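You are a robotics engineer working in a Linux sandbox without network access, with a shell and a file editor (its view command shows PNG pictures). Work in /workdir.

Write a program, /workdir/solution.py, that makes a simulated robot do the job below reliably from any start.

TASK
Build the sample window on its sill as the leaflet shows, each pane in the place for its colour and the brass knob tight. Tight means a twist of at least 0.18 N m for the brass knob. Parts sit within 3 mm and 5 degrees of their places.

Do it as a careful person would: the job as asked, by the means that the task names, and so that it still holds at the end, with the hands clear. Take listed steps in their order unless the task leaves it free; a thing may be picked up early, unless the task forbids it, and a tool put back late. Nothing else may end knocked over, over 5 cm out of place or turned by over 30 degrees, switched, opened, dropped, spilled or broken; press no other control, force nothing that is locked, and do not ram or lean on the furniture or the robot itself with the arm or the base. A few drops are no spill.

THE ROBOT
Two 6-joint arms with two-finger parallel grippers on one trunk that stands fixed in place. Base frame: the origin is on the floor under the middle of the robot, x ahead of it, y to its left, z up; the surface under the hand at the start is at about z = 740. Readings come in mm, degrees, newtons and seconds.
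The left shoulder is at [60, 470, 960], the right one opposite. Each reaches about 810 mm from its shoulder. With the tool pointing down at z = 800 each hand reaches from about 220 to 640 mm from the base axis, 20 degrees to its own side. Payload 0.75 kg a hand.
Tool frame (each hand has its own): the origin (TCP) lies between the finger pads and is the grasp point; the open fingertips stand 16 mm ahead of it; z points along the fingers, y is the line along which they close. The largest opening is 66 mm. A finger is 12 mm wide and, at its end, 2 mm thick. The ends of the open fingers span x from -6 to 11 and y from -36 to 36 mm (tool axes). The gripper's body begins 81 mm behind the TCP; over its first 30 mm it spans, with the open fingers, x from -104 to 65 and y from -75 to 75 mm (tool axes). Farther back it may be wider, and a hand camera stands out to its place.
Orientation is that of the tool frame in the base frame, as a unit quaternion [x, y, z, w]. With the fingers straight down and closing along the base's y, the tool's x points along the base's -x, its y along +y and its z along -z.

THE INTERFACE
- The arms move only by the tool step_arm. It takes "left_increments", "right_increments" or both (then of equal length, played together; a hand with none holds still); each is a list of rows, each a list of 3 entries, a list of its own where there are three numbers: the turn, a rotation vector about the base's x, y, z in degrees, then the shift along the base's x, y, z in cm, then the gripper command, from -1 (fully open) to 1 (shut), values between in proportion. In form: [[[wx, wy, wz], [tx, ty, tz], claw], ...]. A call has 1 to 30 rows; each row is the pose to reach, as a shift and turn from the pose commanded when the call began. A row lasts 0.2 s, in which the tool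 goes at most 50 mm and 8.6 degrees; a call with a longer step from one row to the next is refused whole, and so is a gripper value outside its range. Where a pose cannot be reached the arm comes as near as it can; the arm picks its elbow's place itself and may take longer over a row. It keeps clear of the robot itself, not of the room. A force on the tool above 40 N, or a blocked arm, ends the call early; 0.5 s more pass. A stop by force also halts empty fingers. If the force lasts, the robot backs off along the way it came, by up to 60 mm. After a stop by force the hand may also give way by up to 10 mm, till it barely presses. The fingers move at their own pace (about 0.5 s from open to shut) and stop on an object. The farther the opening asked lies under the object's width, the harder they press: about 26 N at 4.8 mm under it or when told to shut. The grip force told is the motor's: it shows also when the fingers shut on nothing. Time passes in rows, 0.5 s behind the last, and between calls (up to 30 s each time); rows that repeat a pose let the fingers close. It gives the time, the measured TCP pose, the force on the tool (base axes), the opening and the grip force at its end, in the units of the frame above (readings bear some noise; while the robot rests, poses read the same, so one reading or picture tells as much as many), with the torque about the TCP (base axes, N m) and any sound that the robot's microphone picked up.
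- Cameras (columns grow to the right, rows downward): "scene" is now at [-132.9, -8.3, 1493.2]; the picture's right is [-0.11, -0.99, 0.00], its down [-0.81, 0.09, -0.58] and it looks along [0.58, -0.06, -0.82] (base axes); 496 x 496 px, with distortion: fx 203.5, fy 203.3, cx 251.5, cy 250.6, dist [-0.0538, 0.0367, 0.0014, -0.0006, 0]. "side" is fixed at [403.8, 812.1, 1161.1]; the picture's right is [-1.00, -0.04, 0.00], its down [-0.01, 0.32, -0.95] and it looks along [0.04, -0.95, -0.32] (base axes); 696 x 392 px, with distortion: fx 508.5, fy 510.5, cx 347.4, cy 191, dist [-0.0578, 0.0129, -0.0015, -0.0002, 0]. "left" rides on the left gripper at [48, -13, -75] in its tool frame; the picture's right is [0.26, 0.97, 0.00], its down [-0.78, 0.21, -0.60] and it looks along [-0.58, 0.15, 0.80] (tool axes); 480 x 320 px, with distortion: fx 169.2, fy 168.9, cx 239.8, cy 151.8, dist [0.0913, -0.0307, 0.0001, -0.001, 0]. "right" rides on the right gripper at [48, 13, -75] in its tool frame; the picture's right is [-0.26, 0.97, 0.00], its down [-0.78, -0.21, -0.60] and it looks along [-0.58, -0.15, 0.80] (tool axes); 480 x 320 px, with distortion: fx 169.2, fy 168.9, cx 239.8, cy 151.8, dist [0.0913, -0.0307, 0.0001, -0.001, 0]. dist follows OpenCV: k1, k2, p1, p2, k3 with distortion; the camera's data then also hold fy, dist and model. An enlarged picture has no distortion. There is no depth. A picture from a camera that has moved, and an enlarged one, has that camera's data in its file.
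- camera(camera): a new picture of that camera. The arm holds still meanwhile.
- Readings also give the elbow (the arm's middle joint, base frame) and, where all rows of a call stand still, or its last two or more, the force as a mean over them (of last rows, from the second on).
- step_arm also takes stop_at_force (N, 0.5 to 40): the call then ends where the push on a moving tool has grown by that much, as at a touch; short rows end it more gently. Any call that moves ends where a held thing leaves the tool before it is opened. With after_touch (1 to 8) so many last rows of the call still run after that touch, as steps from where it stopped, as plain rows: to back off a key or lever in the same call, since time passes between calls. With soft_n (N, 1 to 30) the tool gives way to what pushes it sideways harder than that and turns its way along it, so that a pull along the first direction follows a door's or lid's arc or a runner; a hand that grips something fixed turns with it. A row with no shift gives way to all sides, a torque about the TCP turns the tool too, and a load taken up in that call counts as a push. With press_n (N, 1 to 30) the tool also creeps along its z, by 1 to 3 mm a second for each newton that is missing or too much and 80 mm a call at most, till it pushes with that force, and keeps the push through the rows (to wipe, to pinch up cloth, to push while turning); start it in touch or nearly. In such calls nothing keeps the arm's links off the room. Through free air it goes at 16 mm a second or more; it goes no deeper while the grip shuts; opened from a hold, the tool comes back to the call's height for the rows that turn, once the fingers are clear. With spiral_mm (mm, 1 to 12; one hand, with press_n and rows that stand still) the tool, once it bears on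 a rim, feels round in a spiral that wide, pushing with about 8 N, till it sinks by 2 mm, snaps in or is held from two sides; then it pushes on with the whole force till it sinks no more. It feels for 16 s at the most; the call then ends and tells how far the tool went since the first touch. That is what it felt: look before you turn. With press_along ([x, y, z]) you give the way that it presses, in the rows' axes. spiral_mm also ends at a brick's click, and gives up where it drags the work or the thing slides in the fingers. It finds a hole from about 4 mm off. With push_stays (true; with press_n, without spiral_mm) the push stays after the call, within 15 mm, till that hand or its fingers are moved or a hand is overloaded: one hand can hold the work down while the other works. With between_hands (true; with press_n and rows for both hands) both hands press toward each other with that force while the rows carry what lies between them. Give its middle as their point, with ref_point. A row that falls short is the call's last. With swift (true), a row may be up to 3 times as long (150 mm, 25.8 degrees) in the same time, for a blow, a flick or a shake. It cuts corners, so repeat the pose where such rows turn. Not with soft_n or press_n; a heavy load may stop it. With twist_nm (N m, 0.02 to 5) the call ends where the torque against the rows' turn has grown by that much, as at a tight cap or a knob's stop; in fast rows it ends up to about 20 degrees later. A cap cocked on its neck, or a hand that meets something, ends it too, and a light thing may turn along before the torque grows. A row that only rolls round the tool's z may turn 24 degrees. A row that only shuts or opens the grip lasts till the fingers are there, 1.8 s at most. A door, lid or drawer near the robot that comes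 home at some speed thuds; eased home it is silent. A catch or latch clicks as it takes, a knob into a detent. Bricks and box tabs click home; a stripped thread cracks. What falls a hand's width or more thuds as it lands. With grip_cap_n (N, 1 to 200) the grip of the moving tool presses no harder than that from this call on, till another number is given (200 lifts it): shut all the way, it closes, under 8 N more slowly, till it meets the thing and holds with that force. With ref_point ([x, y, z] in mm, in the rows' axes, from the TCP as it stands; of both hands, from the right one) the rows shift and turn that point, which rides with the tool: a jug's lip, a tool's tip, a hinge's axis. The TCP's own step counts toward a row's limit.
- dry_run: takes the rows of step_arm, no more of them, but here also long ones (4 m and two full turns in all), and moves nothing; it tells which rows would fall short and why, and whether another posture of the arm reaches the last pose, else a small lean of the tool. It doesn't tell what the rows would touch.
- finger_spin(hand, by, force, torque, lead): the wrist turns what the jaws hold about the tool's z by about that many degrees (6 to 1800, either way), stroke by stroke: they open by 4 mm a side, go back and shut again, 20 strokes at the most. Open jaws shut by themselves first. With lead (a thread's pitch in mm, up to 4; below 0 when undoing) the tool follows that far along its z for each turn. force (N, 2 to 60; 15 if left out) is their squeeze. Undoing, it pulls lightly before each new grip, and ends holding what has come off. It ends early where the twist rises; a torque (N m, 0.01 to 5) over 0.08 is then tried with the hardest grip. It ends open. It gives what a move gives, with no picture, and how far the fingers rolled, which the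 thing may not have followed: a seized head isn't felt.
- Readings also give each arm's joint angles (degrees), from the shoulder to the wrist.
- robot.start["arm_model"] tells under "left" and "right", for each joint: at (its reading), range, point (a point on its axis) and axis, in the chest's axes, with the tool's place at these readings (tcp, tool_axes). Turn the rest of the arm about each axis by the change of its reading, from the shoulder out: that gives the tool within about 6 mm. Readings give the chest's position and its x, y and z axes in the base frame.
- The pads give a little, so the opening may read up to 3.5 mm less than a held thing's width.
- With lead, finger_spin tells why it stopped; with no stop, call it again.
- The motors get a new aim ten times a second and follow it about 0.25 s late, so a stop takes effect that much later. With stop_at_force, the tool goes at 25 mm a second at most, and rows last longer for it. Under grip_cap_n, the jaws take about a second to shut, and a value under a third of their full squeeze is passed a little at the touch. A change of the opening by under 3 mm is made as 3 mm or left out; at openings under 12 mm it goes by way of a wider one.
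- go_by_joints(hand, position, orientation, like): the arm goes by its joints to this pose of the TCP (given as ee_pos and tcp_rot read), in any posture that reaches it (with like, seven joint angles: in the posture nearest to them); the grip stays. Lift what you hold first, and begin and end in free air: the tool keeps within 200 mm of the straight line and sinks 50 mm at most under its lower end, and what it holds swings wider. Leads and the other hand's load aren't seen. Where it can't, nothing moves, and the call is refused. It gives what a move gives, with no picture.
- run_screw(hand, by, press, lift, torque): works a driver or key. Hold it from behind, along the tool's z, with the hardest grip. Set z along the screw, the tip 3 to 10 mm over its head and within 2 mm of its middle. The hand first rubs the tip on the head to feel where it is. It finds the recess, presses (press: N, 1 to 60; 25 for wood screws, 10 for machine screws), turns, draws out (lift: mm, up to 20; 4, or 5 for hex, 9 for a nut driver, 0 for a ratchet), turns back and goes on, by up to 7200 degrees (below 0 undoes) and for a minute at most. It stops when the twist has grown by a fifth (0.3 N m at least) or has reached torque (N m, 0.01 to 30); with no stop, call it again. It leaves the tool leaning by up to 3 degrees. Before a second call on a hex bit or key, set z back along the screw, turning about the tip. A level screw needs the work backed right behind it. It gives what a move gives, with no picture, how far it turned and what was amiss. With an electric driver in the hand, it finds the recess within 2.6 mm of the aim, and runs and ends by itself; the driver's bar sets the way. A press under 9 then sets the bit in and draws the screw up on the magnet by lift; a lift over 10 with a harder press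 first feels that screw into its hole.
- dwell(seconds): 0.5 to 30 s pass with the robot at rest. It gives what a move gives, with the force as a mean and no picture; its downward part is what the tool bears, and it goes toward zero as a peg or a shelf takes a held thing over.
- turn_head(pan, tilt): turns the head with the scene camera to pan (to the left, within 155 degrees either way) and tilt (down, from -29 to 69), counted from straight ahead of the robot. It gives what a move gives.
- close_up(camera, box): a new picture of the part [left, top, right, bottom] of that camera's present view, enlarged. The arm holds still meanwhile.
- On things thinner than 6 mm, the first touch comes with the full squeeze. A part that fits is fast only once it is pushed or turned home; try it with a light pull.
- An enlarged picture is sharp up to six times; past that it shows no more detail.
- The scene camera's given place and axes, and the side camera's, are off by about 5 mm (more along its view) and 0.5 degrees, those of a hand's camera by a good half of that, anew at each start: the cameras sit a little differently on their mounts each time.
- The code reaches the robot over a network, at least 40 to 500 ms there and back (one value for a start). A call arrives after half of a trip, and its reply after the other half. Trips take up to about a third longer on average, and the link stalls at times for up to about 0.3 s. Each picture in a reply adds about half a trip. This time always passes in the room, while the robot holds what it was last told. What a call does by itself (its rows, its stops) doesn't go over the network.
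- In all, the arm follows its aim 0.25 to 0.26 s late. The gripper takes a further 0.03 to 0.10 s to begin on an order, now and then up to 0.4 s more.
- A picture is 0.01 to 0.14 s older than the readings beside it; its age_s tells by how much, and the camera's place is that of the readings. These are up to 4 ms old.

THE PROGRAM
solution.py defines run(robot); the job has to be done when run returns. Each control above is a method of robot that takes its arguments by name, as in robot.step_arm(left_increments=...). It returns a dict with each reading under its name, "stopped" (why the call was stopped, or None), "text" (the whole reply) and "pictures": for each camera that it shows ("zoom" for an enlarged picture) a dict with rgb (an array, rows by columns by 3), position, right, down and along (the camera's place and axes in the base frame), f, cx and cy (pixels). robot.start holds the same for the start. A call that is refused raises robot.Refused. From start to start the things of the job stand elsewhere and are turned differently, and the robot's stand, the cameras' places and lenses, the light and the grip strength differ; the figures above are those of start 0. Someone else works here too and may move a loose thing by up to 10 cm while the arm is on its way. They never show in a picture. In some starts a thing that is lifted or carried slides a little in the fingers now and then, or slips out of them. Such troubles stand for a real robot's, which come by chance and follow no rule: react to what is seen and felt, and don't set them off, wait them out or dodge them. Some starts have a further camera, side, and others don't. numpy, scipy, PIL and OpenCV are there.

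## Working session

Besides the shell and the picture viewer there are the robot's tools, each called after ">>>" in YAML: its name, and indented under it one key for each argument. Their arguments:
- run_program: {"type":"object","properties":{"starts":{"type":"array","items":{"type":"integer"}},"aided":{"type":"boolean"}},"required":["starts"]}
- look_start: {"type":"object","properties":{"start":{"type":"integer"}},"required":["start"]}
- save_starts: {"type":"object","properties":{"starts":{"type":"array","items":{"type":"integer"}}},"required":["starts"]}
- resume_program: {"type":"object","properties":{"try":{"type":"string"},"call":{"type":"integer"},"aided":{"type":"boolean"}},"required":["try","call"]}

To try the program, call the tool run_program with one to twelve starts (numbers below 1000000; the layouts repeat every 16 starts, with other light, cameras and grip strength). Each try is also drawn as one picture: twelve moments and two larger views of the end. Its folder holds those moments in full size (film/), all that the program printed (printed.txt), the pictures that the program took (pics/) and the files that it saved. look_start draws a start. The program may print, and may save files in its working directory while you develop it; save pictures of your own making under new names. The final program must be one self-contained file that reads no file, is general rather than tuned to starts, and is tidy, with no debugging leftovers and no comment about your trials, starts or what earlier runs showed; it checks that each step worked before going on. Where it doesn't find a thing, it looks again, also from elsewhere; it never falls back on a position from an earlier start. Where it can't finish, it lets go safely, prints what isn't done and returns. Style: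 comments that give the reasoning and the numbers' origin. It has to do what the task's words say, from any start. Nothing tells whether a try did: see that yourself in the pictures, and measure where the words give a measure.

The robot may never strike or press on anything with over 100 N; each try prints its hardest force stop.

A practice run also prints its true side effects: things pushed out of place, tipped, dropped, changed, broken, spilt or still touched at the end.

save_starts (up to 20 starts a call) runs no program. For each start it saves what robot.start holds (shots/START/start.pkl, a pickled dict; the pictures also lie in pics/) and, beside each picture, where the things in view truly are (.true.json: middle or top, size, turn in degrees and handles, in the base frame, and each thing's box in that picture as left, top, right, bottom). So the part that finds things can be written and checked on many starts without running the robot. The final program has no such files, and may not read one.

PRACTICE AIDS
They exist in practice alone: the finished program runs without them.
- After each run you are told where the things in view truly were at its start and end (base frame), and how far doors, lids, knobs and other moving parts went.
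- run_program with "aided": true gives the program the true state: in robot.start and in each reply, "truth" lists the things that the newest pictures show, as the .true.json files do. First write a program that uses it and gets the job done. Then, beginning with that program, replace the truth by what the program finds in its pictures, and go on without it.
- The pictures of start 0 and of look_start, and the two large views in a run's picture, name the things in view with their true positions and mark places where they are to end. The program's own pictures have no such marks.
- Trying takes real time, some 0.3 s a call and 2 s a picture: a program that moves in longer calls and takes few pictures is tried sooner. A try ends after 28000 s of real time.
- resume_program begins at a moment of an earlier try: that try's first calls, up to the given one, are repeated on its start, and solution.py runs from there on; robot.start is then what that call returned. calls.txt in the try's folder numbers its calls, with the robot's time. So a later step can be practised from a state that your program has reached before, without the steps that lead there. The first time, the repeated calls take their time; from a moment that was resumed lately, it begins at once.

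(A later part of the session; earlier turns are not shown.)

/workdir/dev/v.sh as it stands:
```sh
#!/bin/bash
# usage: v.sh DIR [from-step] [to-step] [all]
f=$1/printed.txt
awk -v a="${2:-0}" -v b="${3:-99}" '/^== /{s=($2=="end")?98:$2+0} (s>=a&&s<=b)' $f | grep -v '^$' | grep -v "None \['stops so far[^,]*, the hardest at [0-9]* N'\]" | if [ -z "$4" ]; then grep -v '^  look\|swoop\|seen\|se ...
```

>>> run_program:
  starts: [76,64,65,72]

```text
start 76: the program ran to its end; ended at 2325 s after 1311 calls; force stops 0; side effects: none; picture: runs/031_start76/film.png
truly, at the start (base frame, mm): window stile middle [726.0, 315.0, 837.0], turned -112.0 degrees; window mullion middle [661.0, 342.0, 845.0], turned -112.0 degrees; window stile middle [597.0, 368.0, 837.0], turned 68.0 degrees; frosted pane middle [612.0, -246.0, 781.0], turned -57.0 degrees; bronze pane middle [528.0, -301.0, 781.0], turned -57.0 degrees; tinted pane middle [654.0, -219.0, 781.0], turned -57.0 degrees; solar pane middle [570.0, -274.0, 781.0], turned -57.0 degrees; glazing bar middle [395.0, 82.0, 748.0], turned 143.0 degrees; glazing bar middle [397.0, -151.0, 748.0], turned 24.0 degrees; head rail middle [480.0, 85.0, 749.0], turned -92.0 degrees; brass knob middle [393.0, -22.0, 752.0], turned 153.0 degrees; window sill middle [575.0, 40.0, 755.0], turned -90.0 degrees; pane block middle [591.0, -260.0, 750.0], turned -57.0 degrees
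truly, at the end (base frame, mm): window stile middle [575.0, -84.0, 839.0], turned 90.0 degrees; window mullion middle [575.0, 40.0, 848.0], turned -92.0 degrees; window stile middle [575.0, 164.0, 840.0], turned -90.0 degrees; frosted pane middle [575.0, 102.0, 802.0], turned 90.0 degrees; bronze pane middle [574.0, -22.0, 802.0], turned 90.0 degrees; tinted pane middle [575.0, 102.0, 884.0], turned 90.0 degrees; solar pane middle [574.0, -22.0, 884.0], turned 90.0 degrees; glazing bar middle [575.0, 103.0, 843.0], turned 90.0 degrees; glazing bar middle [574.0, -22.0, 843.0], turned 90.0 degrees; head rail middle [575.0, 40.0, 926.0], turned -90.0 degrees; brass knob middle [575.0, 40.0, 947.0], turned 171.0 degrees

start 64: the program ran to its end; ended at 2971 s after 1657 calls; force stops 0; side effects: none; picture: runs/031_start64/film.png
truly, at the start (base frame, mm): window stile middle [646.0, 276.0, 837.0], turned -80.0 degrees; window mullion middle [577.0, 264.0, 845.0], turned -80.0 degrees; window stile middle [508.0, 252.0, 837.0], turned 100.0 degrees; frosted pane middle [563.0, -293.0, 781.0], turned -88.0 degrees; bronze pane middle [463.0, -296.0, 781.0], turned -88.0 degrees; tinted pane middle [613.0, -291.0, 781.0], turned -88.0 degrees; solar pane middle [513.0, -294.0, 781.0], turned -88.0 degrees; glazing bar middle [359.0, 83.0, 748.0], turned -92.0 degrees; glazing bar middle [336.0, -92.0, 748.0], turned -134.0 degrees; head rail middle [427.0, -16.0, 749.0], turned -96.0 degrees; brass knob middle [412.0, 176.0, 752.0], turned 57.0 degrees; pane block middle [538.0, -294.0, 750.0], turned -88.0 degrees; window sill middle [525.0, -10.0, 755.0], turned -90.0 degrees
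truly, at the end (base frame, mm): window stile middle [524.0, 111.0, 839.0], turned -91.0 degrees; window mullion middle [523.0, -13.0, 848.0], turned -92.0 degrees; window stile middle [522.0, -137.0, 839.0], turned 89.0 degrees; frosted pane middle [524.0, 49.0, 802.0], turned -90.0 degrees; bronze pane middle [522.0, -75.0, 802.0], turned -90.0 degrees; tinted pane middle [523.0, 49.0, 884.0], turned -90.0 degrees; solar pane middle [522.0, -75.0, 884.0], turned -91.0 degrees; glazing bar middle [523.0, 49.0, 843.0], turned -90.0 degrees; glazing bar middle [522.0, -75.0, 843.0], turned 90.0 degrees; head rail middle [523.0, -13.0, 926.0], turned -90.0 degrees; brass knob middle [523.0, -13.0, 947.0], turned 69.0 degrees; pane block middle [532.0, -294.0, 750.0], turned -88.0 degrees

start 65: the program ran to its end; ended at 1339 s after 858 calls; force stops 0; side effects: none; picture: runs/031_start65/film.png
truly, at the start (base frame, mm): window stile middle [489.0, 217.0, 837.0], turned -96.0 degrees; window mullion middle [419.0, 223.0, 845.0], turned -96.0 degrees; window stile middle [350.0, 230.0, 837.0], turned 84.0 degrees; frosted pane middle [554.0, -334.0, 781.0], turned -90.0 degrees; bronze pane middle [454.0, -334.0, 781.0], turned -90.0 degrees; tinted pane middle [604.0, -333.0, 781.0], turned -90.0 degrees; solar pane middle [504.0, -334.0, 781.0], turned -90.0 degrees; glazing bar middle [340.0, 367.0, 748.0], turned -174.0 degrees; glazing bar middle [294.0, -259.0, 748.0], turned 122.0 degrees; head rail middle [381.0, -78.0, 749.0], turned -86.0 degrees; brass knob middle [287.0, 2.0, 752.0], turned 103.0 degrees; pane block middle [529.0, -334.0, 750.0], turned -90.0 degrees; window sill middle [475.0, -60.0, 755.0], turned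 -90.0 degrees; post block middle [419.0, 223.0, 754.0], turned -96.0 degrees
truly, at the end (base frame, mm): window stile middle [475.0, 64.0, 839.0], turned -90.0 degrees; window mullion middle [475.0, -60.0, 847.0], turned -89.0 degrees; window stile middle [475.0, -184.0, 839.0], turned 90.0 degrees; frosted pane middle [475.0, 3.0, 802.0], turned -90.0 degrees; bronze pane middle [475.0, -123.0, 802.0], turned -90.0 degrees; tinted pane middle [475.0, 2.0, 884.0], turned -90.0 degrees; solar pane middle [475.0, -122.0, 884.0], turned -90.0 degrees; glazing bar middle [475.0, 3.0, 843.0], turned -90.0 degrees; glazing bar middle [475.0, -122.0, 843.0], turned -90.0 degrees; head rail middle [475.0, -60.0, 926.0], turned 90.0 degrees; brass knob middle [475.0, -60.0, 953.0], turned 25.0 degrees; pane block middle [529.0, -334.0, 750.0], turned -90.0 degrees; post block middle [419.0, 224.0, 754.0], turned -95.0 degrees

start 72: the program ran to its end; ended at 4385 s after 2436 calls; force stops 0; side effects: none; picture: runs/031_start72/film.png
truly, at the start (base frame, mm): window stile middle [555.0, 230.0, 837.0], turned -104.0 degrees; window mullion middle [487.0, 247.0, 845.0], turned -104.0 degrees; window stile middle [419.0, 264.0, 837.0], turned 76.0 degrees; frosted pane middle [634.0, -348.0, 781.0], turned -97.0 degrees; bronze pane middle [534.0, -336.0, 781.0], turned -97.0 degrees; tinted pane middle [683.0, -354.0, 781.0], turned -97.0 degrees; solar pane middle [584.0, -342.0, 781.0], turned -97.0 degrees; glazing bar middle [401.0, 106.0, 748.0], turned 87.0 degrees; glazing bar middle [380.0, -116.0, 748.0], turned -102.0 degrees; head rail middle [457.0, -20.0, 749.0], turned -94.0 degrees; brass knob middle [677.0, -184.0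, 752.0], turned 49.0 degrees; post block middle [487.0, 247.0, 754.0], turned -104.0 degrees
truly, at the end (base frame, mm): window stile middle [574.0, 62.0, 839.0], turned -91.0 degrees; window mullion middle [573.0, -62.0, 848.0], turned 88.0 degrees; window stile middle [572.0, -186.0, 839.0], turned 89.0 degrees; frosted pane middle [574.0, 1.0, 802.0], turned -90.0 degrees; bronze pane middle [572.0, -124.0, 802.0], turned -90.0 degrees; tinted pane middle [574.0, 0.0, 884.0], turned -90.0 degrees; solar pane middle [572.0, -124.0, 884.0], turned -90.0 degrees; glazing bar middle [572.0, -124.0, 843.0], turned 90.0 degrees; glazing bar middle [574.0, 0.0, 843.0], turned -90.0 degrees; head rail middle [572.0, -62.0, 926.0], turned -91.0 degrees; brass knob middle [573.0, -62.0, 947.0], turned -165.0 degrees; post block middle [487.0, 246.0, 754.0], turned -104.0 degrees
```

```bash
cd /workdir; for s in 76 64 65 72; do echo "#### $s"; dev/v.sh runs/031_start$s | grep -v 'reconsider\|stroke turns\|   left\|lock \|fingers\|^== 0[0-5]' | head -90; done
```

```text
#### 76
   dropped first bar
   dropped first bar
== 06 (call 46, 113 s)
   pulled [ -0.55 -50.57   0.28  -0.03   0.03  -0.01]
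== 07 (call 69, 187 s)
mullion L w26 at(0,132) tilt 40 az -22 camup seat cost 2.4
== 08 (call 136, 301 s)
near stile L w24 at(0,132) tilt 20 az 67 camup seat cost 1.2
== 09 (call 193, 381 s)
far stile L w26 at(0,132) tilt 40 az -22 camdn pass cost 4.4
far stile R w26 at(0,59) tilt 49 az 105 camup seat cost 2.0
== 10 (call 276, 524 s)
bronze R w5 at(0,28) tilt 60 az -56 camup seat cost 12.4
   SHIFTED bronze 0.34 0.75 [ 1.62 -1.52 -0.02  2.06  0.82  0.23]
   MISSED
   MISSED
   #398 step_arm None ['heard: thud']
== 11 (call 402, 686 s)
frosted R w5 at(-42,0) tilt 30 az -55 camup pass cost 11.6
frosted L w5 at(3,26) tilt 87 az -29 camup seat cost 8.1
== 12 (call 488, 847 s)
second bar L w20 at(0,8) tilt 45 az -37 camdn seat cost 8.3
   MISSED
== 13 (call 576, 982 s)
first bar R w20 at(17,8) tilt 10 az 23 camup pass cost 14.3
first bar L w20 at(-34,8) tilt 18 az -10 camdn pass cost 11.2
first bar R w20 at(18,7) tilt 91 az 109 camup seat cost 9.2
== 14 (call 681, 1169 s)
green R w5 at(0,28) tilt 60 az -56 camup seat cost 7.0
== 15 (call 741, 1264 s)
blue R w5 at(-21,28) tilt 30 az -56 camdn pass cost 7.1
blue L w5 at(20,31) tilt 42 az -120 camup seat cost 3.6
== 16 (call 825, 1397 s)
rail R w28 at(40,4) tilt 40 az 88 camup pass cost 10.3
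rail L w28 at(-40,-6) tilt 52 az -86 camup seat cost 5.5
== 17 (call 914, 1544 s)
knob L w27 at(0,16) tilt 35 az -89 camdn seat cost 2.5
== 18 (call 968, 1635 s)
strokes L w27 at(0,16) tilt 50 az 0 camdn 90.0
   idle [ 0.24 -0.05  0.29  0.42]
   knob height -0.8091157693551168 twist 0.3311637806075767
== end (call 1293, 2285 s)
push [43.87 28.18  0.  ] True
push [-2.83 -0.24  0.  ] False
UNDONE []
#### 64
== 06 (call 46, 112 s)
== 07 (call 46, 112 s)
mullion L w24 at(0,132) tilt 40 az -80 camup seat cost 2.9
== 08 (call 107, 230 s)
far stile L w26 at(0,132) tilt 20 az 10 camup seat cost 0.6
== 09 (call 167, 317 s)
near stile L w26 at(0,35) tilt 60 az 10 camup pass cost 3.2
SETBACK the left arm has no free way
near stile R w26 at(0,133) tilt 30 az 53 camdn seat cost 0.3
== 10 (call 258, 464 s)
bronze R w5 at(0,28) tilt 29 az 89 camup seat cost 6.3
== 11 (call 317, 557 s)
frosted R w5 at(42,0) tilt 31 az 91 camup pass cost 10.9
frosted L w5 at(4,23) tilt 26 az -37 camdn seat cost 7.8
== 12 (call 402, 706 s)
first bar L w20 at(0,8) tilt 25 az -92 camup seat cost 5.3
== 13 (call 460, 792 s)
second bar R w20 at(0,8) tilt 20 az -134 camup seat cost 4.2
   CAUGHT 76.63891656567782
== 14 (call 541, 907 s)
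green R w5 at(0,28) tilt 30 az 90 camup seat cost 2.0
   SHIFTED sill 0.65 0.82 [ 0.01 -0.41  0.26  0.77  0.05 -0.45]
== 15 (call 597, 987 s)
blue R w5 at(42,0) tilt 30 az 91 camup pass cost 5.7
blue L w5 at(3,26) tilt 25 az -39 camdn seat cost 1.7
== 16 (call 682, 1133 s)
rail R w28 at(20,4) tilt 30 az 82 camup seat cost 4.1
== 17 (call 749, 1232 s)
knob L w27 at(0,16) tilt 35 az -118 camdn seat cost 2.5
== 18 (call 808, 1333 s)
strokes R w27 at(0,16) tilt 50 az 0 camdn 110.0
   idle [0.34 0.21 0.08 0.26 0.4 ]
   knob height -0.15531883746837138 twist 0.16585392552277445
SETBACK the knob is not surely tight
strokes R w27 at(0,16) tilt 50 az 0 camdn 110.0
   idle [0.3  0.18 0.16 0.28 0.45]
   SHIFTED sill 0.69 0.82 [ 1.48 -0.81 -0.01  0.03 -0.04 -0.17]
   knob height -0.2000173294313754 twist 0.2318631141165668
== end (call 1653, 2963 s)
UNDONE ['the knob is not in its place']
#### 65
== 06 (call 46, 113 s)
== 07 (call 46, 113 s)
mullion L w24 at(0,132) tilt 40 az -96 camup seat cost 2.2
== 08 (call 114, 233 s)
far stile L w24 at(0,132) tilt 20 az -96 camup seat cost 0.5
== 09 (call 174, 309 s)
near stile L w24 at(0,60) tilt 60 az -96 camup pass cost 2.9
near stile R w24 at(0,130) tilt 24 az 85 camup seat cost 0.0
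== 10 (call 262, 453 s)
bronze R w5 at(0,28) tilt 10 az 87 camup seat cost 2.5
== 11 (call 329, 552 s)
frosted R w5 at(0,28) tilt 30 az 90 camup seat cost 6.9
== 12 (call 390, 636 s)
first bar L w20 at(0,8) tilt 20 az -175 camup seat cost 4.3
== 13 (call 465, 751 s)
second bar R w20 at(0,8) tilt 10 az -59 camup seat cost 1.5
== 14 (call 524, 853 s)
green R w5 at(0,28) tilt 9 az 89 camup seat cost 1.0
== 15 (call 590, 948 s)
blue R w5 at(0,28) tilt 30 az 89 camup seat cost 2.1
   MISSED
   MISSED
== 16 (call 684, 1069 s)
rail R w28 at(0,4) tilt 20 az -85 camdn seat cost 2.1
== 17 (call 749, 1168 s)
knob R w27 at(0,16) tilt 15 az 122 camdn seat cost 1.2
== 18 (call 806, 1262 s)
strokes R w27 at(0,16) tilt 40 az 0 camdn 160.00000000000003
SETBACK the right arm cannot reach there
strokes R w27 at(0,16) tilt 40 az 0 camdn 160.00000000000003
SETBACK the right arm has no free way
strokes R w27 at(0,16) tilt 40 az 0 camdn 160.00000000000003
SETBACK the right arm has no free way
strokes R w27 at(0,16) tilt 40 az 0 camdn 160.00000000000003
SETBACK the right arm has no free way
strokes R w27 at(0,16) tilt 40 az 0 camdn 160.00000000000003
SETBACK the right arm has no free way
strokes R w27 at(0,16) tilt 40 az 0 camdn 160.00000000000003
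SETBACK the right arm has no free way
strokes R w27 at(0,16) tilt 40 az 0 camdn 160.00000000000003
SETBACK the right arm has no free way
strokes R w27 at(0,16) tilt 40 az 0 camdn 160.00000000000003
SETBACK the right arm has no free way
GAVE UP the right arm has no free way
== end (call 855, 1338 s)
UNDONE ['the knob is not tight']
#### 72
fetch knob R w27 at(0,16) tilt 35 az 31 camdn [ 350. -220.]
   laid [-0.05 -1.9   0.39 -0.36  0.02 -0.29]
== 06 (call 78, 190 s)
   pulled [ -0.44 -29.23   0.04  -0.03   0.05  -0.07]
== 07 (call 98, 238 s)
mullion L w26 at(0,132) tilt 30 az -14 camup pass cost 4.4
mullion R w26 at(0,61) tilt 50 az 90 camup seat cost 2.1
== 08 (call 189, 409 s)
far stile L w26 at(0,85) tilt 30 az -14 camdn seat cost 2.4
== 09 (call 251, 494 s)
near stile L w26 at(0,35) tilt 60 az -14 camup pass cost 3.3
near stile R w26 at(0,130) tilt 26 az 9 camdn seat cost 0.4
== 10 (call 338, 627 s)
bronze R w5 at(0,28) tilt 40 az 84 camup seat cost 7.9
   SHIFTED bronze 0.35 0.56 [ 0.13 -1.68 -0.48  2.04 -0.26 -0.15]
   CAUGHT 145.2557487338017
   SHIFTED bronze 0.58 0.76 [ 1.13  0.9   1.01  1.09 -5.98  0.75]
   CAUGHT 154.49789162227057
== 11 (call 427, 735 s)
frosted R w5 at(0,28) tilt 70 az 83 camdn seat cost 14.1
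== 12 (call 487, 828 s)
first bar R w20 at(34,8) tilt 10 az 78 camup pass cost 12.7
first bar L w20 at(-18,9) tilt 24 az -124 camup seat cost 9.4
== 13 (call 572, 961 s)
second bar R w20 at(0,8) tilt 30 az 86 camdn seat cost 6.3
== 14 (call 635, 1056 s)
green R w5 at(0,28) tilt 40 az 82 camup seat cost 2.6
== 15 (call 692, 1137 s)
blue R w5 at(21,28) tilt 20 az 83 camdn pass cost 9.5
blue L w5 at(-22,27) tilt 60 az -119 camup seat cost 6.4
== 16 (call 775, 1268 s)
rail R w28 at(20,4) tilt 40 az 86 camdn seat cost 5.1
== 17 (call 841, 1363 s)
knob R w27 at(0,16) tilt 35 az -70 camdn seat cost 2.1
== 18 (call 901, 1458 s)
strokes R w27 at(0,16) tilt 50 az 0 camdn 105.0
   idle [ 0.27 -0.03  0.27  0.39]
   knob height 0.2498680122055248 twist 0.0
SETBACK the knob is not surely tight
strokes R w27 at(0,16) tilt 50 az 0 camdn 105.0
   idle [ 0.31 -0.02  0.29  0.44]
   SHIFTED sill 0.67 0.84 [ 0.84 -1.19  0.    0.01  0.01 -0.36]
   knob height 0.25760247811558656 twist 0.15426945489768898
SETBACK the knob is not surely tight
strokes R w27 at(0,16) tilt 50 az 0 camdn 105.0
   idle [0.29 0.   0.25 0.41]
   knob height -0.016607939474511113 twist 0.15807198124555996
SETBACK the knob is not surely tight
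strokes R w27 at(0,16) tilt 50 az 0 camdn 105.0
   idle [0.3  0.01 0.26 0.43]
   knob height 0.02881846397156096 twist 0.15142305364282413
SETBACK the knob is not surely tight
strokes R w27 at(0,16) tilt 50 az 0 camdn 105.0
   idle [ 0.31 -0.01  0.28  0.4 ]
   knob height -0.15509185354073907 twist 0.1627081296030905
SETBACK the knob is not surely tight
strokes R w27 at(0,16) tilt 50 az 0 camdn 105.0
   idle [ 0.32 -0.    0.26  0.42]
   knob height -0.19179733795192533 twist 0.16726780102289815
SETBACK the knob is not surely tight
strokes R w27 at(0,16) tilt 50 az 0 camdn 105.0
   idle [ 0.32 -0.02  0.3   0.41]
   knob height -0.24413856044634485 twist 0.17653472415685492
SETBACK the knob is not surely tight
strokes R w27 at(0,16) tilt 50 az 0 camdn 105.0
   idle [ 0.3  -0.01  0.27  0.39]
   knob height -0.29286681601581677 twist 0.20060178398309392
== end (call 2418, 4350 s)
push [28.81 -6.05  0.  ] True
push [-2.03 -2.02  0.  ] False
UNDONE []
```

```bash
cd /workdir && grep -c layout /tmp/rp.txt; grep -B0 'layout\|NO ROUTE\|DARE\|None\|Error' /tmp/rp.txt | cut -c1-200 | grep -B1 'NO ROUTE\|DARE\|None\|Error'; grep strokes /tmp/rp.txt | sort | uniq -c
```

```text
60
--
  frosted     0.5s c0.0  DARE4 NO ROUTE (0 picks)
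--
  blue        0.2s c0.0  DARE4 NO ROUTE (0 picks)
--
--
  second bar 11.8s c0.0  DARE4 NO ROUTE (0 picks)
--
--
  frosted     0.2s c0.0  DARE4 NO ROUTE (0 picks)
--
  blue        0.2s c0.0  DARE4 NO ROUTE (0 picks)
--
--
  frosted     0.2s c0.0  DARE4 NO ROUTE (0 picks)
--
  blue        0.2s c0.0  DARE4 NO ROUTE (0 picks)
      6   strokes ('L w27 at(0,16) tilt 40 az 0 camdn', 140)
      2   strokes ('L w27 at(0,16) tilt 45 az 0 camdn', 165)
      1   strokes ('L w27 at(0,16) tilt 50 az 0 camdn', 115)
      2   strokes ('L w27 at(0,16) tilt 50 az 0 camdn', 120)
      8   strokes ('L w27 at(0,16) tilt 50 az 0 camdn', 90)
      2   strokes ('R w27 at(0,16) tilt 35 az 0 camdn', 150)
     10   strokes ('R w27 at(0,16) tilt 45 az 0 camdn', 120)
      9   strokes ('R w27 at(0,16) tilt 45 az 0 camdn', 125)
      5   strokes ('R w27 at(0,16) tilt 45 az 0 camdn', 150)
      2   strokes ('R w27 at(0,16) tilt 5 az 0 camdn', 175)
      1   strokes ('R w27 at(0,16) tilt 5 az 180 camup', 330)
      3   strokes ('R w27 at(0,16) tilt 50 az 0 camdn', 100)
      4   strokes ('R w27 at(0,16) tilt 50 az 0 camdn', 105)
      5   strokes ('R w27 at(0,16) tilt 55 az 0 camdn', 85)
```

```bash
cd /workdir && for s in 76 64; do echo "#### $s"; dev/v.sh runs/031_start$s 18 18 | cut -c1-100 | awk 'NR<6 || NR%3==0 || /height -?0\.[0-9] |idle|knob h/' | head -70; done
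```

```text
#### 76
== 18 (call 968, 1635 s)
strokes L w27 at(0,16) tilt 50 az 0 camdn 90.0
   idle [ 0.24 -0.05  0.29  0.42]
   stroke turns 0.25 height 6.0 grip 24 [0.1  0.05 0.07 0.09] 0
   stroke turns 0.50 height 5.7 grip 24 [0.03 0.07 0.04 0.02] 0
   stroke turns 0.75 height 5.5 grip 24 [0.07 0.06 0.04 0.06] 0
   stroke turns 1.50 height 4.9 grip 24 [0.09 0.06 0.02 0.09] 0
   stroke turns 2.25 height 4.0 grip 24 [0.08 0.07 0.05 0.02] 0
   stroke turns 3.00 height 3.4 grip 24 [0.02 0.04 0.04 0.08] 0
   stroke turns 3.75 height 2.8 grip 24 [0.07 0.   0.03 0.03] 0
   stroke turns 4.50 height 1.6 grip 24 [0.06 0.06 0.06 0.07] 0
   stroke turns 5.25 height 1.1 grip 24 [0.11 0.1  0.06 0.07] 0
   stroke turns 5.50 height 0.8 grip 24 [0.05 0.07 0.02 0.04] 0
   stroke turns 5.75 height 0.4 grip 24 [0.05 0.04 0.05 0.06] 0
   stroke turns 6.00 height -0.1 grip 24 [0.06 0.07 0.07 0.12] 0
   stroke turns 6.06 height -0.2 grip 23 [0.25 0.32] 1
   stroke turns 6.12 height -0.4 grip 24 [0.28 0.33] 2
   stroke turns 6.19 height -0.4 grip 24 [0.25 0.4 ] 3
   stroke turns 6.25 height -0.7 grip 24 [0.28 0.48] 4
   stroke turns 6.31 height -0.5 grip 25 [0.29 0.42] 5
   stroke turns 6.38 height -0.6 grip 24 [0.28 0.38] 6
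   knob height -0.8091157693551168 twist 0.3311637806075767
#### 64
== 18 (call 808, 1333 s)
strokes R w27 at(0,16) tilt 50 az 0 camdn 110.0
   idle [0.34 0.21 0.08 0.26 0.4 ]
   stroke turns 0.31 height 6.1 grip 30 [ 0.01  0.02  0.06  0.06 -0.03] 0
   stroke turns 0.61 height 5.3 grip 31 [-0.02  0.04  0.07  0.04  0.03] 0
   stroke turns 0.92 height 5.3 grip 31 [0.07 0.04 0.08 0.04 0.01] 0
   stroke turns 1.83 height 4.3 grip 32 [ 0.06 -0.    0.11  0.09  0.05] 0
   stroke turns 2.75 height 3.4 grip 31 [-0.   -0.01  0.08  0.01 -0.02] 0
   stroke turns 3.67 height 2.5 grip 31 [-0.01 -0.01  0.14  0.05 -0.04] 0
   stroke turns 4.58 height 1.5 grip 31 [-0.    0.   -0.02  0.12  0.13] 0
   stroke turns 5.19 height 0.9 grip 31 [ 0.01 -0.01  0.07 -0.04 -0.04] 0
   stroke turns 5.50 height 0.5 grip 31 [0.   0.04 0.09 0.1  0.  ] 0
   stroke turns 5.81 height 0.2 grip 31 [0.03 0.04 0.05 0.06 0.01] 0
   stroke turns 6.11 height 0.0 grip 31 [-0.   -0.01  0.16  0.17  0.16] 0
   stroke turns 6.17 height -0.2 grip 31 [0.18 0.28] 1
   stroke turns 6.23 height -0.2 grip 31 [0.16 0.17] 2
   stroke turns 6.36 height -0.1 grip 31 [-0.05 -0.07  0.5 ] 0
   stroke turns 6.54 height -0.1 grip 30 [ 0.23 -0.12  0.37  0.25] 0
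   stroke turns 6.66 height -0.3 grip 31 [ 0.18 -0.04  0.4 ] 0
   stroke turns 6.84 height -0.2 grip 31 [ 0.12 -0.18  0.38  0.31] 0
   stroke turns 6.91 height -0.2 grip 31 [0.25 0.07] 1
   stroke turns 7.09 height -0.3 grip 31 [ 0.15 -0.22  0.31  0.28] 0
   stroke turns 7.15 height -0.2 grip 31 [0.23 0.04] 1
   stroke turns 7.21 height -0.3 grip 31 [0.25 0.06] 2
   stroke turns 7.27 height -0.2 grip 31 [ 0.25 -0.02] 3
   stroke turns 7.33 height -0.2 grip 31 [0.21 0.09] 4
   stroke turns 7.52 height -0.2 grip 32 [ 0.23 -0.05  0.3   0.32] 0
   stroke turns 7.58 height -0.2 grip 31 [0.22 0.05] 1
   stroke turns 7.76 height -0.3 grip 31 [ 0.27 -0.07  0.27  0.3 ] 0
   stroke turns 7.82 height -0.1 grip 31 [0.22 0.22] 1
   stroke turns 7.94 height -0.2 grip 31 [ 0.2  -0.03  0.34] 0
   stroke turns 8.01 height -0.1 grip 31 [0.2  0.16] 1
   stroke turns 8.07 height -0.2 grip 31 [0.13 0.13] 2
   stroke turns 8.13 height -0.1 grip 31 [0.18 0.17] 3
   stroke turns 8.19 height -0.2 grip 31 [0.09 0.14] 4
   stroke turns 8.25 height -0.3 grip 32 [0.25 0.13] 5
   stroke turns 8.31 height -0.2 grip 31 [0.25 0.16] 6
   knob height -0.15531883746837138 twist 0.16585392552277445
SETBACK the knob is not surely tight
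   idle [0.3  0.18 0.16 0.28 0.45]
   stroke turns 0.06 height -0.2 grip 31 [0.17 0.1 ] 1
   stroke turns 0.12 height -0.3 grip 31 [0.18 0.07] 2
   stroke turns 0.18 height -0.3 grip 31 [0.37 0.11] 3
   stroke turns 0.24 height -0.2 grip 32 [0.38 0.11] 4
   stroke turns 0.37 height -0.3 grip 31 [0.19 0.02 0.23] 0
   stroke turns 0.43 height -0.2 grip 31 [0.14 0.1 ] 1
   stroke turns 0.49 height 0.0 grip 31 [0.25 0.27] 2
   stroke turns 0.61 height -0.0 grip 31 [0.1  0.03 0.24] 0
   stroke turns 0.73 height 0.0 grip 31 [0.09 0.06 0.25] 0
   stroke turns 0.79 height -0.1 grip 30 [0.31 0.07] 1
   stroke turns 0.86 height -0.1 grip 31 [0.29 0.03] 2
   stroke turns 0.92 height -0.2 grip 30 [0.29 0.13] 3
   stroke turns 1.04 height -0.3 grip 31 [0.05 0.03 0.24] 0
   stroke turns 1.10 height -0.1 grip 31 [0.2  0.32] 1
   stroke turns 1.22 height -0.2 grip 32 [0.03 0.07 0.23] 0
   stroke turns 1.28 height -0.3 grip 31 [0.23 0.35] 1
   stroke turns 1.34 height -0.2 grip 31 [0.24 0.26] 2
   stroke turns 1.41 height -0.3 grip 31 [0.23 0.17] 3
   stroke turns 1.47 height -0.2 grip 32 [0.16 0.12] 4
   stroke turns 1.65 height -0.3 grip 31 [-0.01 -0.03  0.23  0.29] 0
   stroke turns 1.83 height -0.2 grip 31 [0.02 0.01 0.2  0.24] 0
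   stroke turns 2.02 height -0.2 grip 31 [ 0.03 -0.06  0.17  0.28] 0
   stroke turns 2.08 height -0.3 grip 31 [0.13 0.28] 1
   stroke turns 2.14 height -0.3 grip 31 [0.18 0.32] 2
   stroke turns 2.20 height -0.3 grip 31 [0.18 0.27] 3
   stroke turns 2.26 height -0.3 grip 30 [0.2  0.23] 4
   stroke turns 2.32 height -0.3 grip 31 [0.19 0.33] 5
   stroke turns 2.38 height -0.2 grip 31 [0.12 0.34] 6
   knob height -0.2000173294313754 twist 0.2318631141165668
```

```bash
cd /workdir && dev/v.sh runs/031_start72 18 18 | cut -c1-100 | awk 'NR>16' | head -75; dev/v.sh runs/031_start65 18 18 all | head -20 | cut -c1-250
```

```text
   stroke turns 4.08 height 2.3 grip 19 [ 0.1   0.04  0.06 -0.01] 0
   stroke turns 4.37 height 2.0 grip 20 [ 0.06  0.07  0.03 -0.02] 0
   stroke turns 4.67 height 1.7 grip 21 [ 0.08  0.1  -0.03 -0.06] 0
   stroke turns 4.96 height 1.3 grip 20 [ 0.05  0.05  0.06 -0.  ] 0
   stroke turns 5.25 height 1.2 grip 20 [ 0.16  0.07 -0.04  0.02] 0
   stroke turns 5.54 height 0.9 grip 20 [ 0.09  0.06 -0.01 -0.03] 0
   stroke turns 5.83 height 0.5 grip 20 [0.14 0.04 0.03 0.02] 0
   stroke turns 6.13 height 0.1 grip 21 [0.08 0.05 0.19 0.14] 0
   stroke turns 6.42 height 0.0 grip 20 [0.1  0.19 0.06 0.12] 0
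   stroke turns 6.71 height 0.0 grip 20 [ 0.1   0.01  0.08 -0.08] 0
   stroke turns 6.78 height -0.0 grip 20 [0.28 0.17] 1
   stroke turns 7.07 height 0.0 grip 20 [ 0.18 -0.02  0.06  0.06] 0
   stroke turns 7.15 height 0.1 grip 20 [0.23 0.15] 1
   stroke turns 7.44 height -0.0 grip 20 [0.18 0.   0.1  0.01] 0
   stroke turns 7.73 height 0.2 grip 20 [ 0.12  0.    0.21 -0.01] 0
   stroke turns 7.80 height 0.1 grip 20 [0.27 0.21] 1
   stroke turns 7.88 height 0.1 grip 20 [0.27 0.2 ] 2
   stroke turns 7.95 height 0.1 grip 20 [0.28 0.19] 3
   stroke turns 8.24 height 0.0 grip 20 [0.16 0.13 0.17 0.06] 0
   stroke turns 8.53 height 0.2 grip 20 [0.2 0.1 0.2 0.1] 0
   stroke turns 8.60 height 0.3 grip 20 [0.2  0.18] 1
   stroke turns 8.68 height 0.2 grip 20 [0.25 0.14] 2
   stroke turns 8.97 height 0.2 grip 20 [ 0.17  0.17  0.04 -0.04] 0
   stroke turns 9.04 height 0.2 grip 20 [0.22 0.16] 1
   stroke turns 9.33 height 0.2 grip 20 [0.2  0.1  0.05 0.17] 0
   stroke turns 9.41 height 0.4 grip 20 [0.22 0.19] 1
   stroke turns 9.70 height 0.3 grip 20 [0.05 0.15 0.14 0.14] 0
   stroke turns 9.99 height 0.2 grip 20 [ 0.16  0.1   0.13 -0.02] 0
   stroke turns 10.28 height 0.2 grip 20 [ 0.14  0.14  0.14 -0.06] 0
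   stroke turns 10.35 height 0.2 grip 20 [0.24 0.12] 1
   stroke turns 10.65 height 0.3 grip 20 [ 0.2   0.08  0.14 -0.01] 0
   stroke turns 10.94 height 0.2 grip 20 [ 0.23  0.05  0.11 -0.03] 0
   stroke turns 11.23 height 0.3 grip 20 [0.17 0.09 0.17 0.13] 0
   stroke turns 11.52 height 0.2 grip 20 [ 0.13  0.05  0.14 -0.03] 0
   stroke turns 11.59 height 0.2 grip 20 [0.27 0.15] 1
   stroke turns 11.89 height 0.2 grip 20 [0.22 0.09 0.2  0.18] 0
   stroke turns 12.18 height 0.2 grip 20 [0.14 0.05 0.2  0.02] 0
   knob height 0.2498680122055248 twist 0.0
SETBACK the knob is not surely tight
strokes R w27 at(0,16) tilt 50 az 0 camdn 105.0
   idle [ 0.31 -0.02  0.29  0.44]
   stroke turns 0.29 height 0.3 grip 20 [ 0.08  0.07  0.07 -0.08] 0
   stroke turns 0.44 height 0.2 grip 20 [0.14 0.05 0.24] 0
   stroke turns 0.73 height 0.1 grip 19 [ 0.17 -0.03  0.03 -0.05] 0
   stroke turns 1.02 height 0.2 grip 20 [ 0.18  0.01  0.12 -0.02] 0
   stroke turns 1.09 height 0.3 grip 20 [0.24 0.1 ] 1
   SHIFTED sill 0.67 0.84 [ 0.84 -1.19  0.    0.01  0.01 -0.36]
   stroke turns 1.17 height 0.4 grip 20 [0.19 0.14] 2
   stroke turns 1.24 height 0.4 grip 20 [0.16 0.11] 3
   stroke turns 1.31 height 0.4 grip 20 [0.17 0.11] 4
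   stroke turns 1.39 height 0.4 grip 20 [0.23 0.12] 5
   stroke turns 1.46 height 0.3 grip 20 [0.18 0.09] 6
   knob height 0.25760247811558656 twist 0.15426945489768898
SETBACK the knob is not surely tight
strokes R w27 at(0,16) tilt 50 az 0 camdn 105.0
   idle [0.29 0.   0.25 0.41]
   stroke turns 0.29 height 0.2 grip 20 [ 0.11  0.01  0.12 -0.07] 0
   stroke turns 0.58 height 0.1 grip 20 [ 0.13 -0.03  0.12 -0.03] 0
   stroke turns 0.87 height 0.1 grip 20 [ 0.07 -0.07  0.12 -0.05] 0
   stroke turns 1.17 height 0.0 grip 20 [ 0.14 -0.    0.08 -0.  ] 0
   stroke turns 1.24 height 0.1 grip 20 [0.17 0.07] 1
   stroke turns 1.39 height 0.1 grip 20 [0.06 0.04 0.32] 0
   stroke turns 1.68 height -0.0 grip 20 [ 0.1  -0.06  0.16 -0.08] 0
   stroke turns 1.97 height -0.0 grip 20 [ 0.11 -0.04  0.16 -0.06] 0
   stroke turns 2.26 height -0.0 grip 19 [ 0.1  -0.04  0.13 -0.  ] 0
   stroke turns 2.41 height -0.0 grip 20 [0.06 0.1  0.22] 0
   stroke turns 2.55 height 0.1 grip 20 [0.12 0.08 0.25] 0
   stroke turns 2.62 height 0.0 grip 19 [0.07 0.22] 1
   stroke turns 2.70 height 0.0 grip 19 [0.12 0.16] 2
   stroke turns 2.84 height 0.1 grip 20 [0.1  0.12 0.25] 0
   stroke turns 2.92 height 0.1 grip 20 [0.04 0.19] 1
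   stroke turns 2.99 height 0.1 grip 20 [0.14 0.1 ] 2
   stroke turns 3.14 height 0.1 grip 20 [0.11 0.08 0.26] 0
   stroke turns 3.21 height 0.0 grip 20 [0.13 0.18] 1
   stroke turns 3.28 height 0.0 grip 20 [0.15 0.13] 2
== 18 (call 806, 1262 s)
strokes R w27 at(0,16) tilt 40 az 0 camdn 160.00000000000003
  look 340 (#811) 0.7s s r r far stile 138 0.72, first bar 119 0.85, frosted 1 0.89, knob 136 0.54, mullion 68 0.85, near stile 66 0.91, pane block 3 0.85, post block 27 0.91, rail 893 0.88, right 51 
  look 341 (#811) 0.5s s r r far stile 138 0.78, first bar 119 0.86, frosted 1 0.90, knob 137 0.52, mullion 68 0.81, near stile 66 0.91, pane block 3 0.85, post block 28 0.91, rail 900 0.89, right 53 
SETBACK the right arm cannot reach there
  look 342 (#818) 0.1s s s s far stile 27 0.93, first bar 42 0.91, knob 31 0.46, mullion 27 0.92, near stile 55 0.88, pane block 255 0.60, post block 175 0.87, rail 188 0.89, second bar 59 0.90, sill 
   search sill 3.3 0.32
  look 343 (#818) 0.3s s s s far stile 27 0.93, first bar 42 0.91, knob 31 0.45, mullion 27 0.91, near stile 55 0.87, pane block 255 0.60, post block 173 0.87, rail 188 0.89, second bar 59 0.90, sill 
  look 344 (#818) 0.1s s s s far stile 27 0.93, first bar 42 0.91, knob 31 0.47, mullion 27 0.92, near stile 55 0.88, pane block 255 0.60, post block 175 0.87, rail 188 0.89, second bar 59 0.90, sill 
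   search pane block 6.8 0.32
  look 345 (#818) 0.2s s s s far stile 27 0.93, first bar 42 0.91, knob 31 0.47, mullion 27 0.92, near stile 55 0.88, pane block 255 0.55, post block 175 0.87, rail 188 0.89, second bar 59 0.90, sill 
  look 346 (#818) 0.1s s s s far stile 27 0.93, first bar 42 0.91, knob 31 0.47, mullion 27 0.92, near stile 55 0.88, pane block 255 0.60, post block 175 0.87, rail 188 0.89, second bar 59 0.90, sill 
   search post block 6.7 0.31
  look 347 (#818) 0.2s s s s far stile 27 0.93, first bar 42 0.91, knob 31 0.47, mullion 27 0.92, near stile 55 0.88, pane block 255 0.60, post block 175 0.87, rail 188 0.89, second bar 59 0.90, sill 
strokes R w27 at(0,16) tilt 40 az 0 camdn 160.00000000000003
SETBACK the right arm has no free way
  look 348 (#824) 0.1s s s s far stile 27 0.93, first bar 42 0.92, knob 31 0.46, mullion 27 0.92, near stile 55 0.88, pane block 255 0.59, post block 175 0.85, rail 188 0.89, second bar 59 0.90, sill 
   search sill 3.7 0.31
  look 349 (#824) 0.3s s s s far stile 27 0.93, first bar 42 0.93, knob 30 0.44, mullion 27 0.91, near stile 55 0.86, pane block 255 0.59, post block 173 0.86, rail 188 0.89, second bar 59 0.89, sill 
  look 350 (#824) 0.1s s s s far stile 27 0.94, first bar 42 0.92, knob 31 0.48, mullion 27 0.92, near stile 55 0.88, pane block 255 0.59, post block 175 0.86, rail 188 0.89, second bar 59 0.90, sill 
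```

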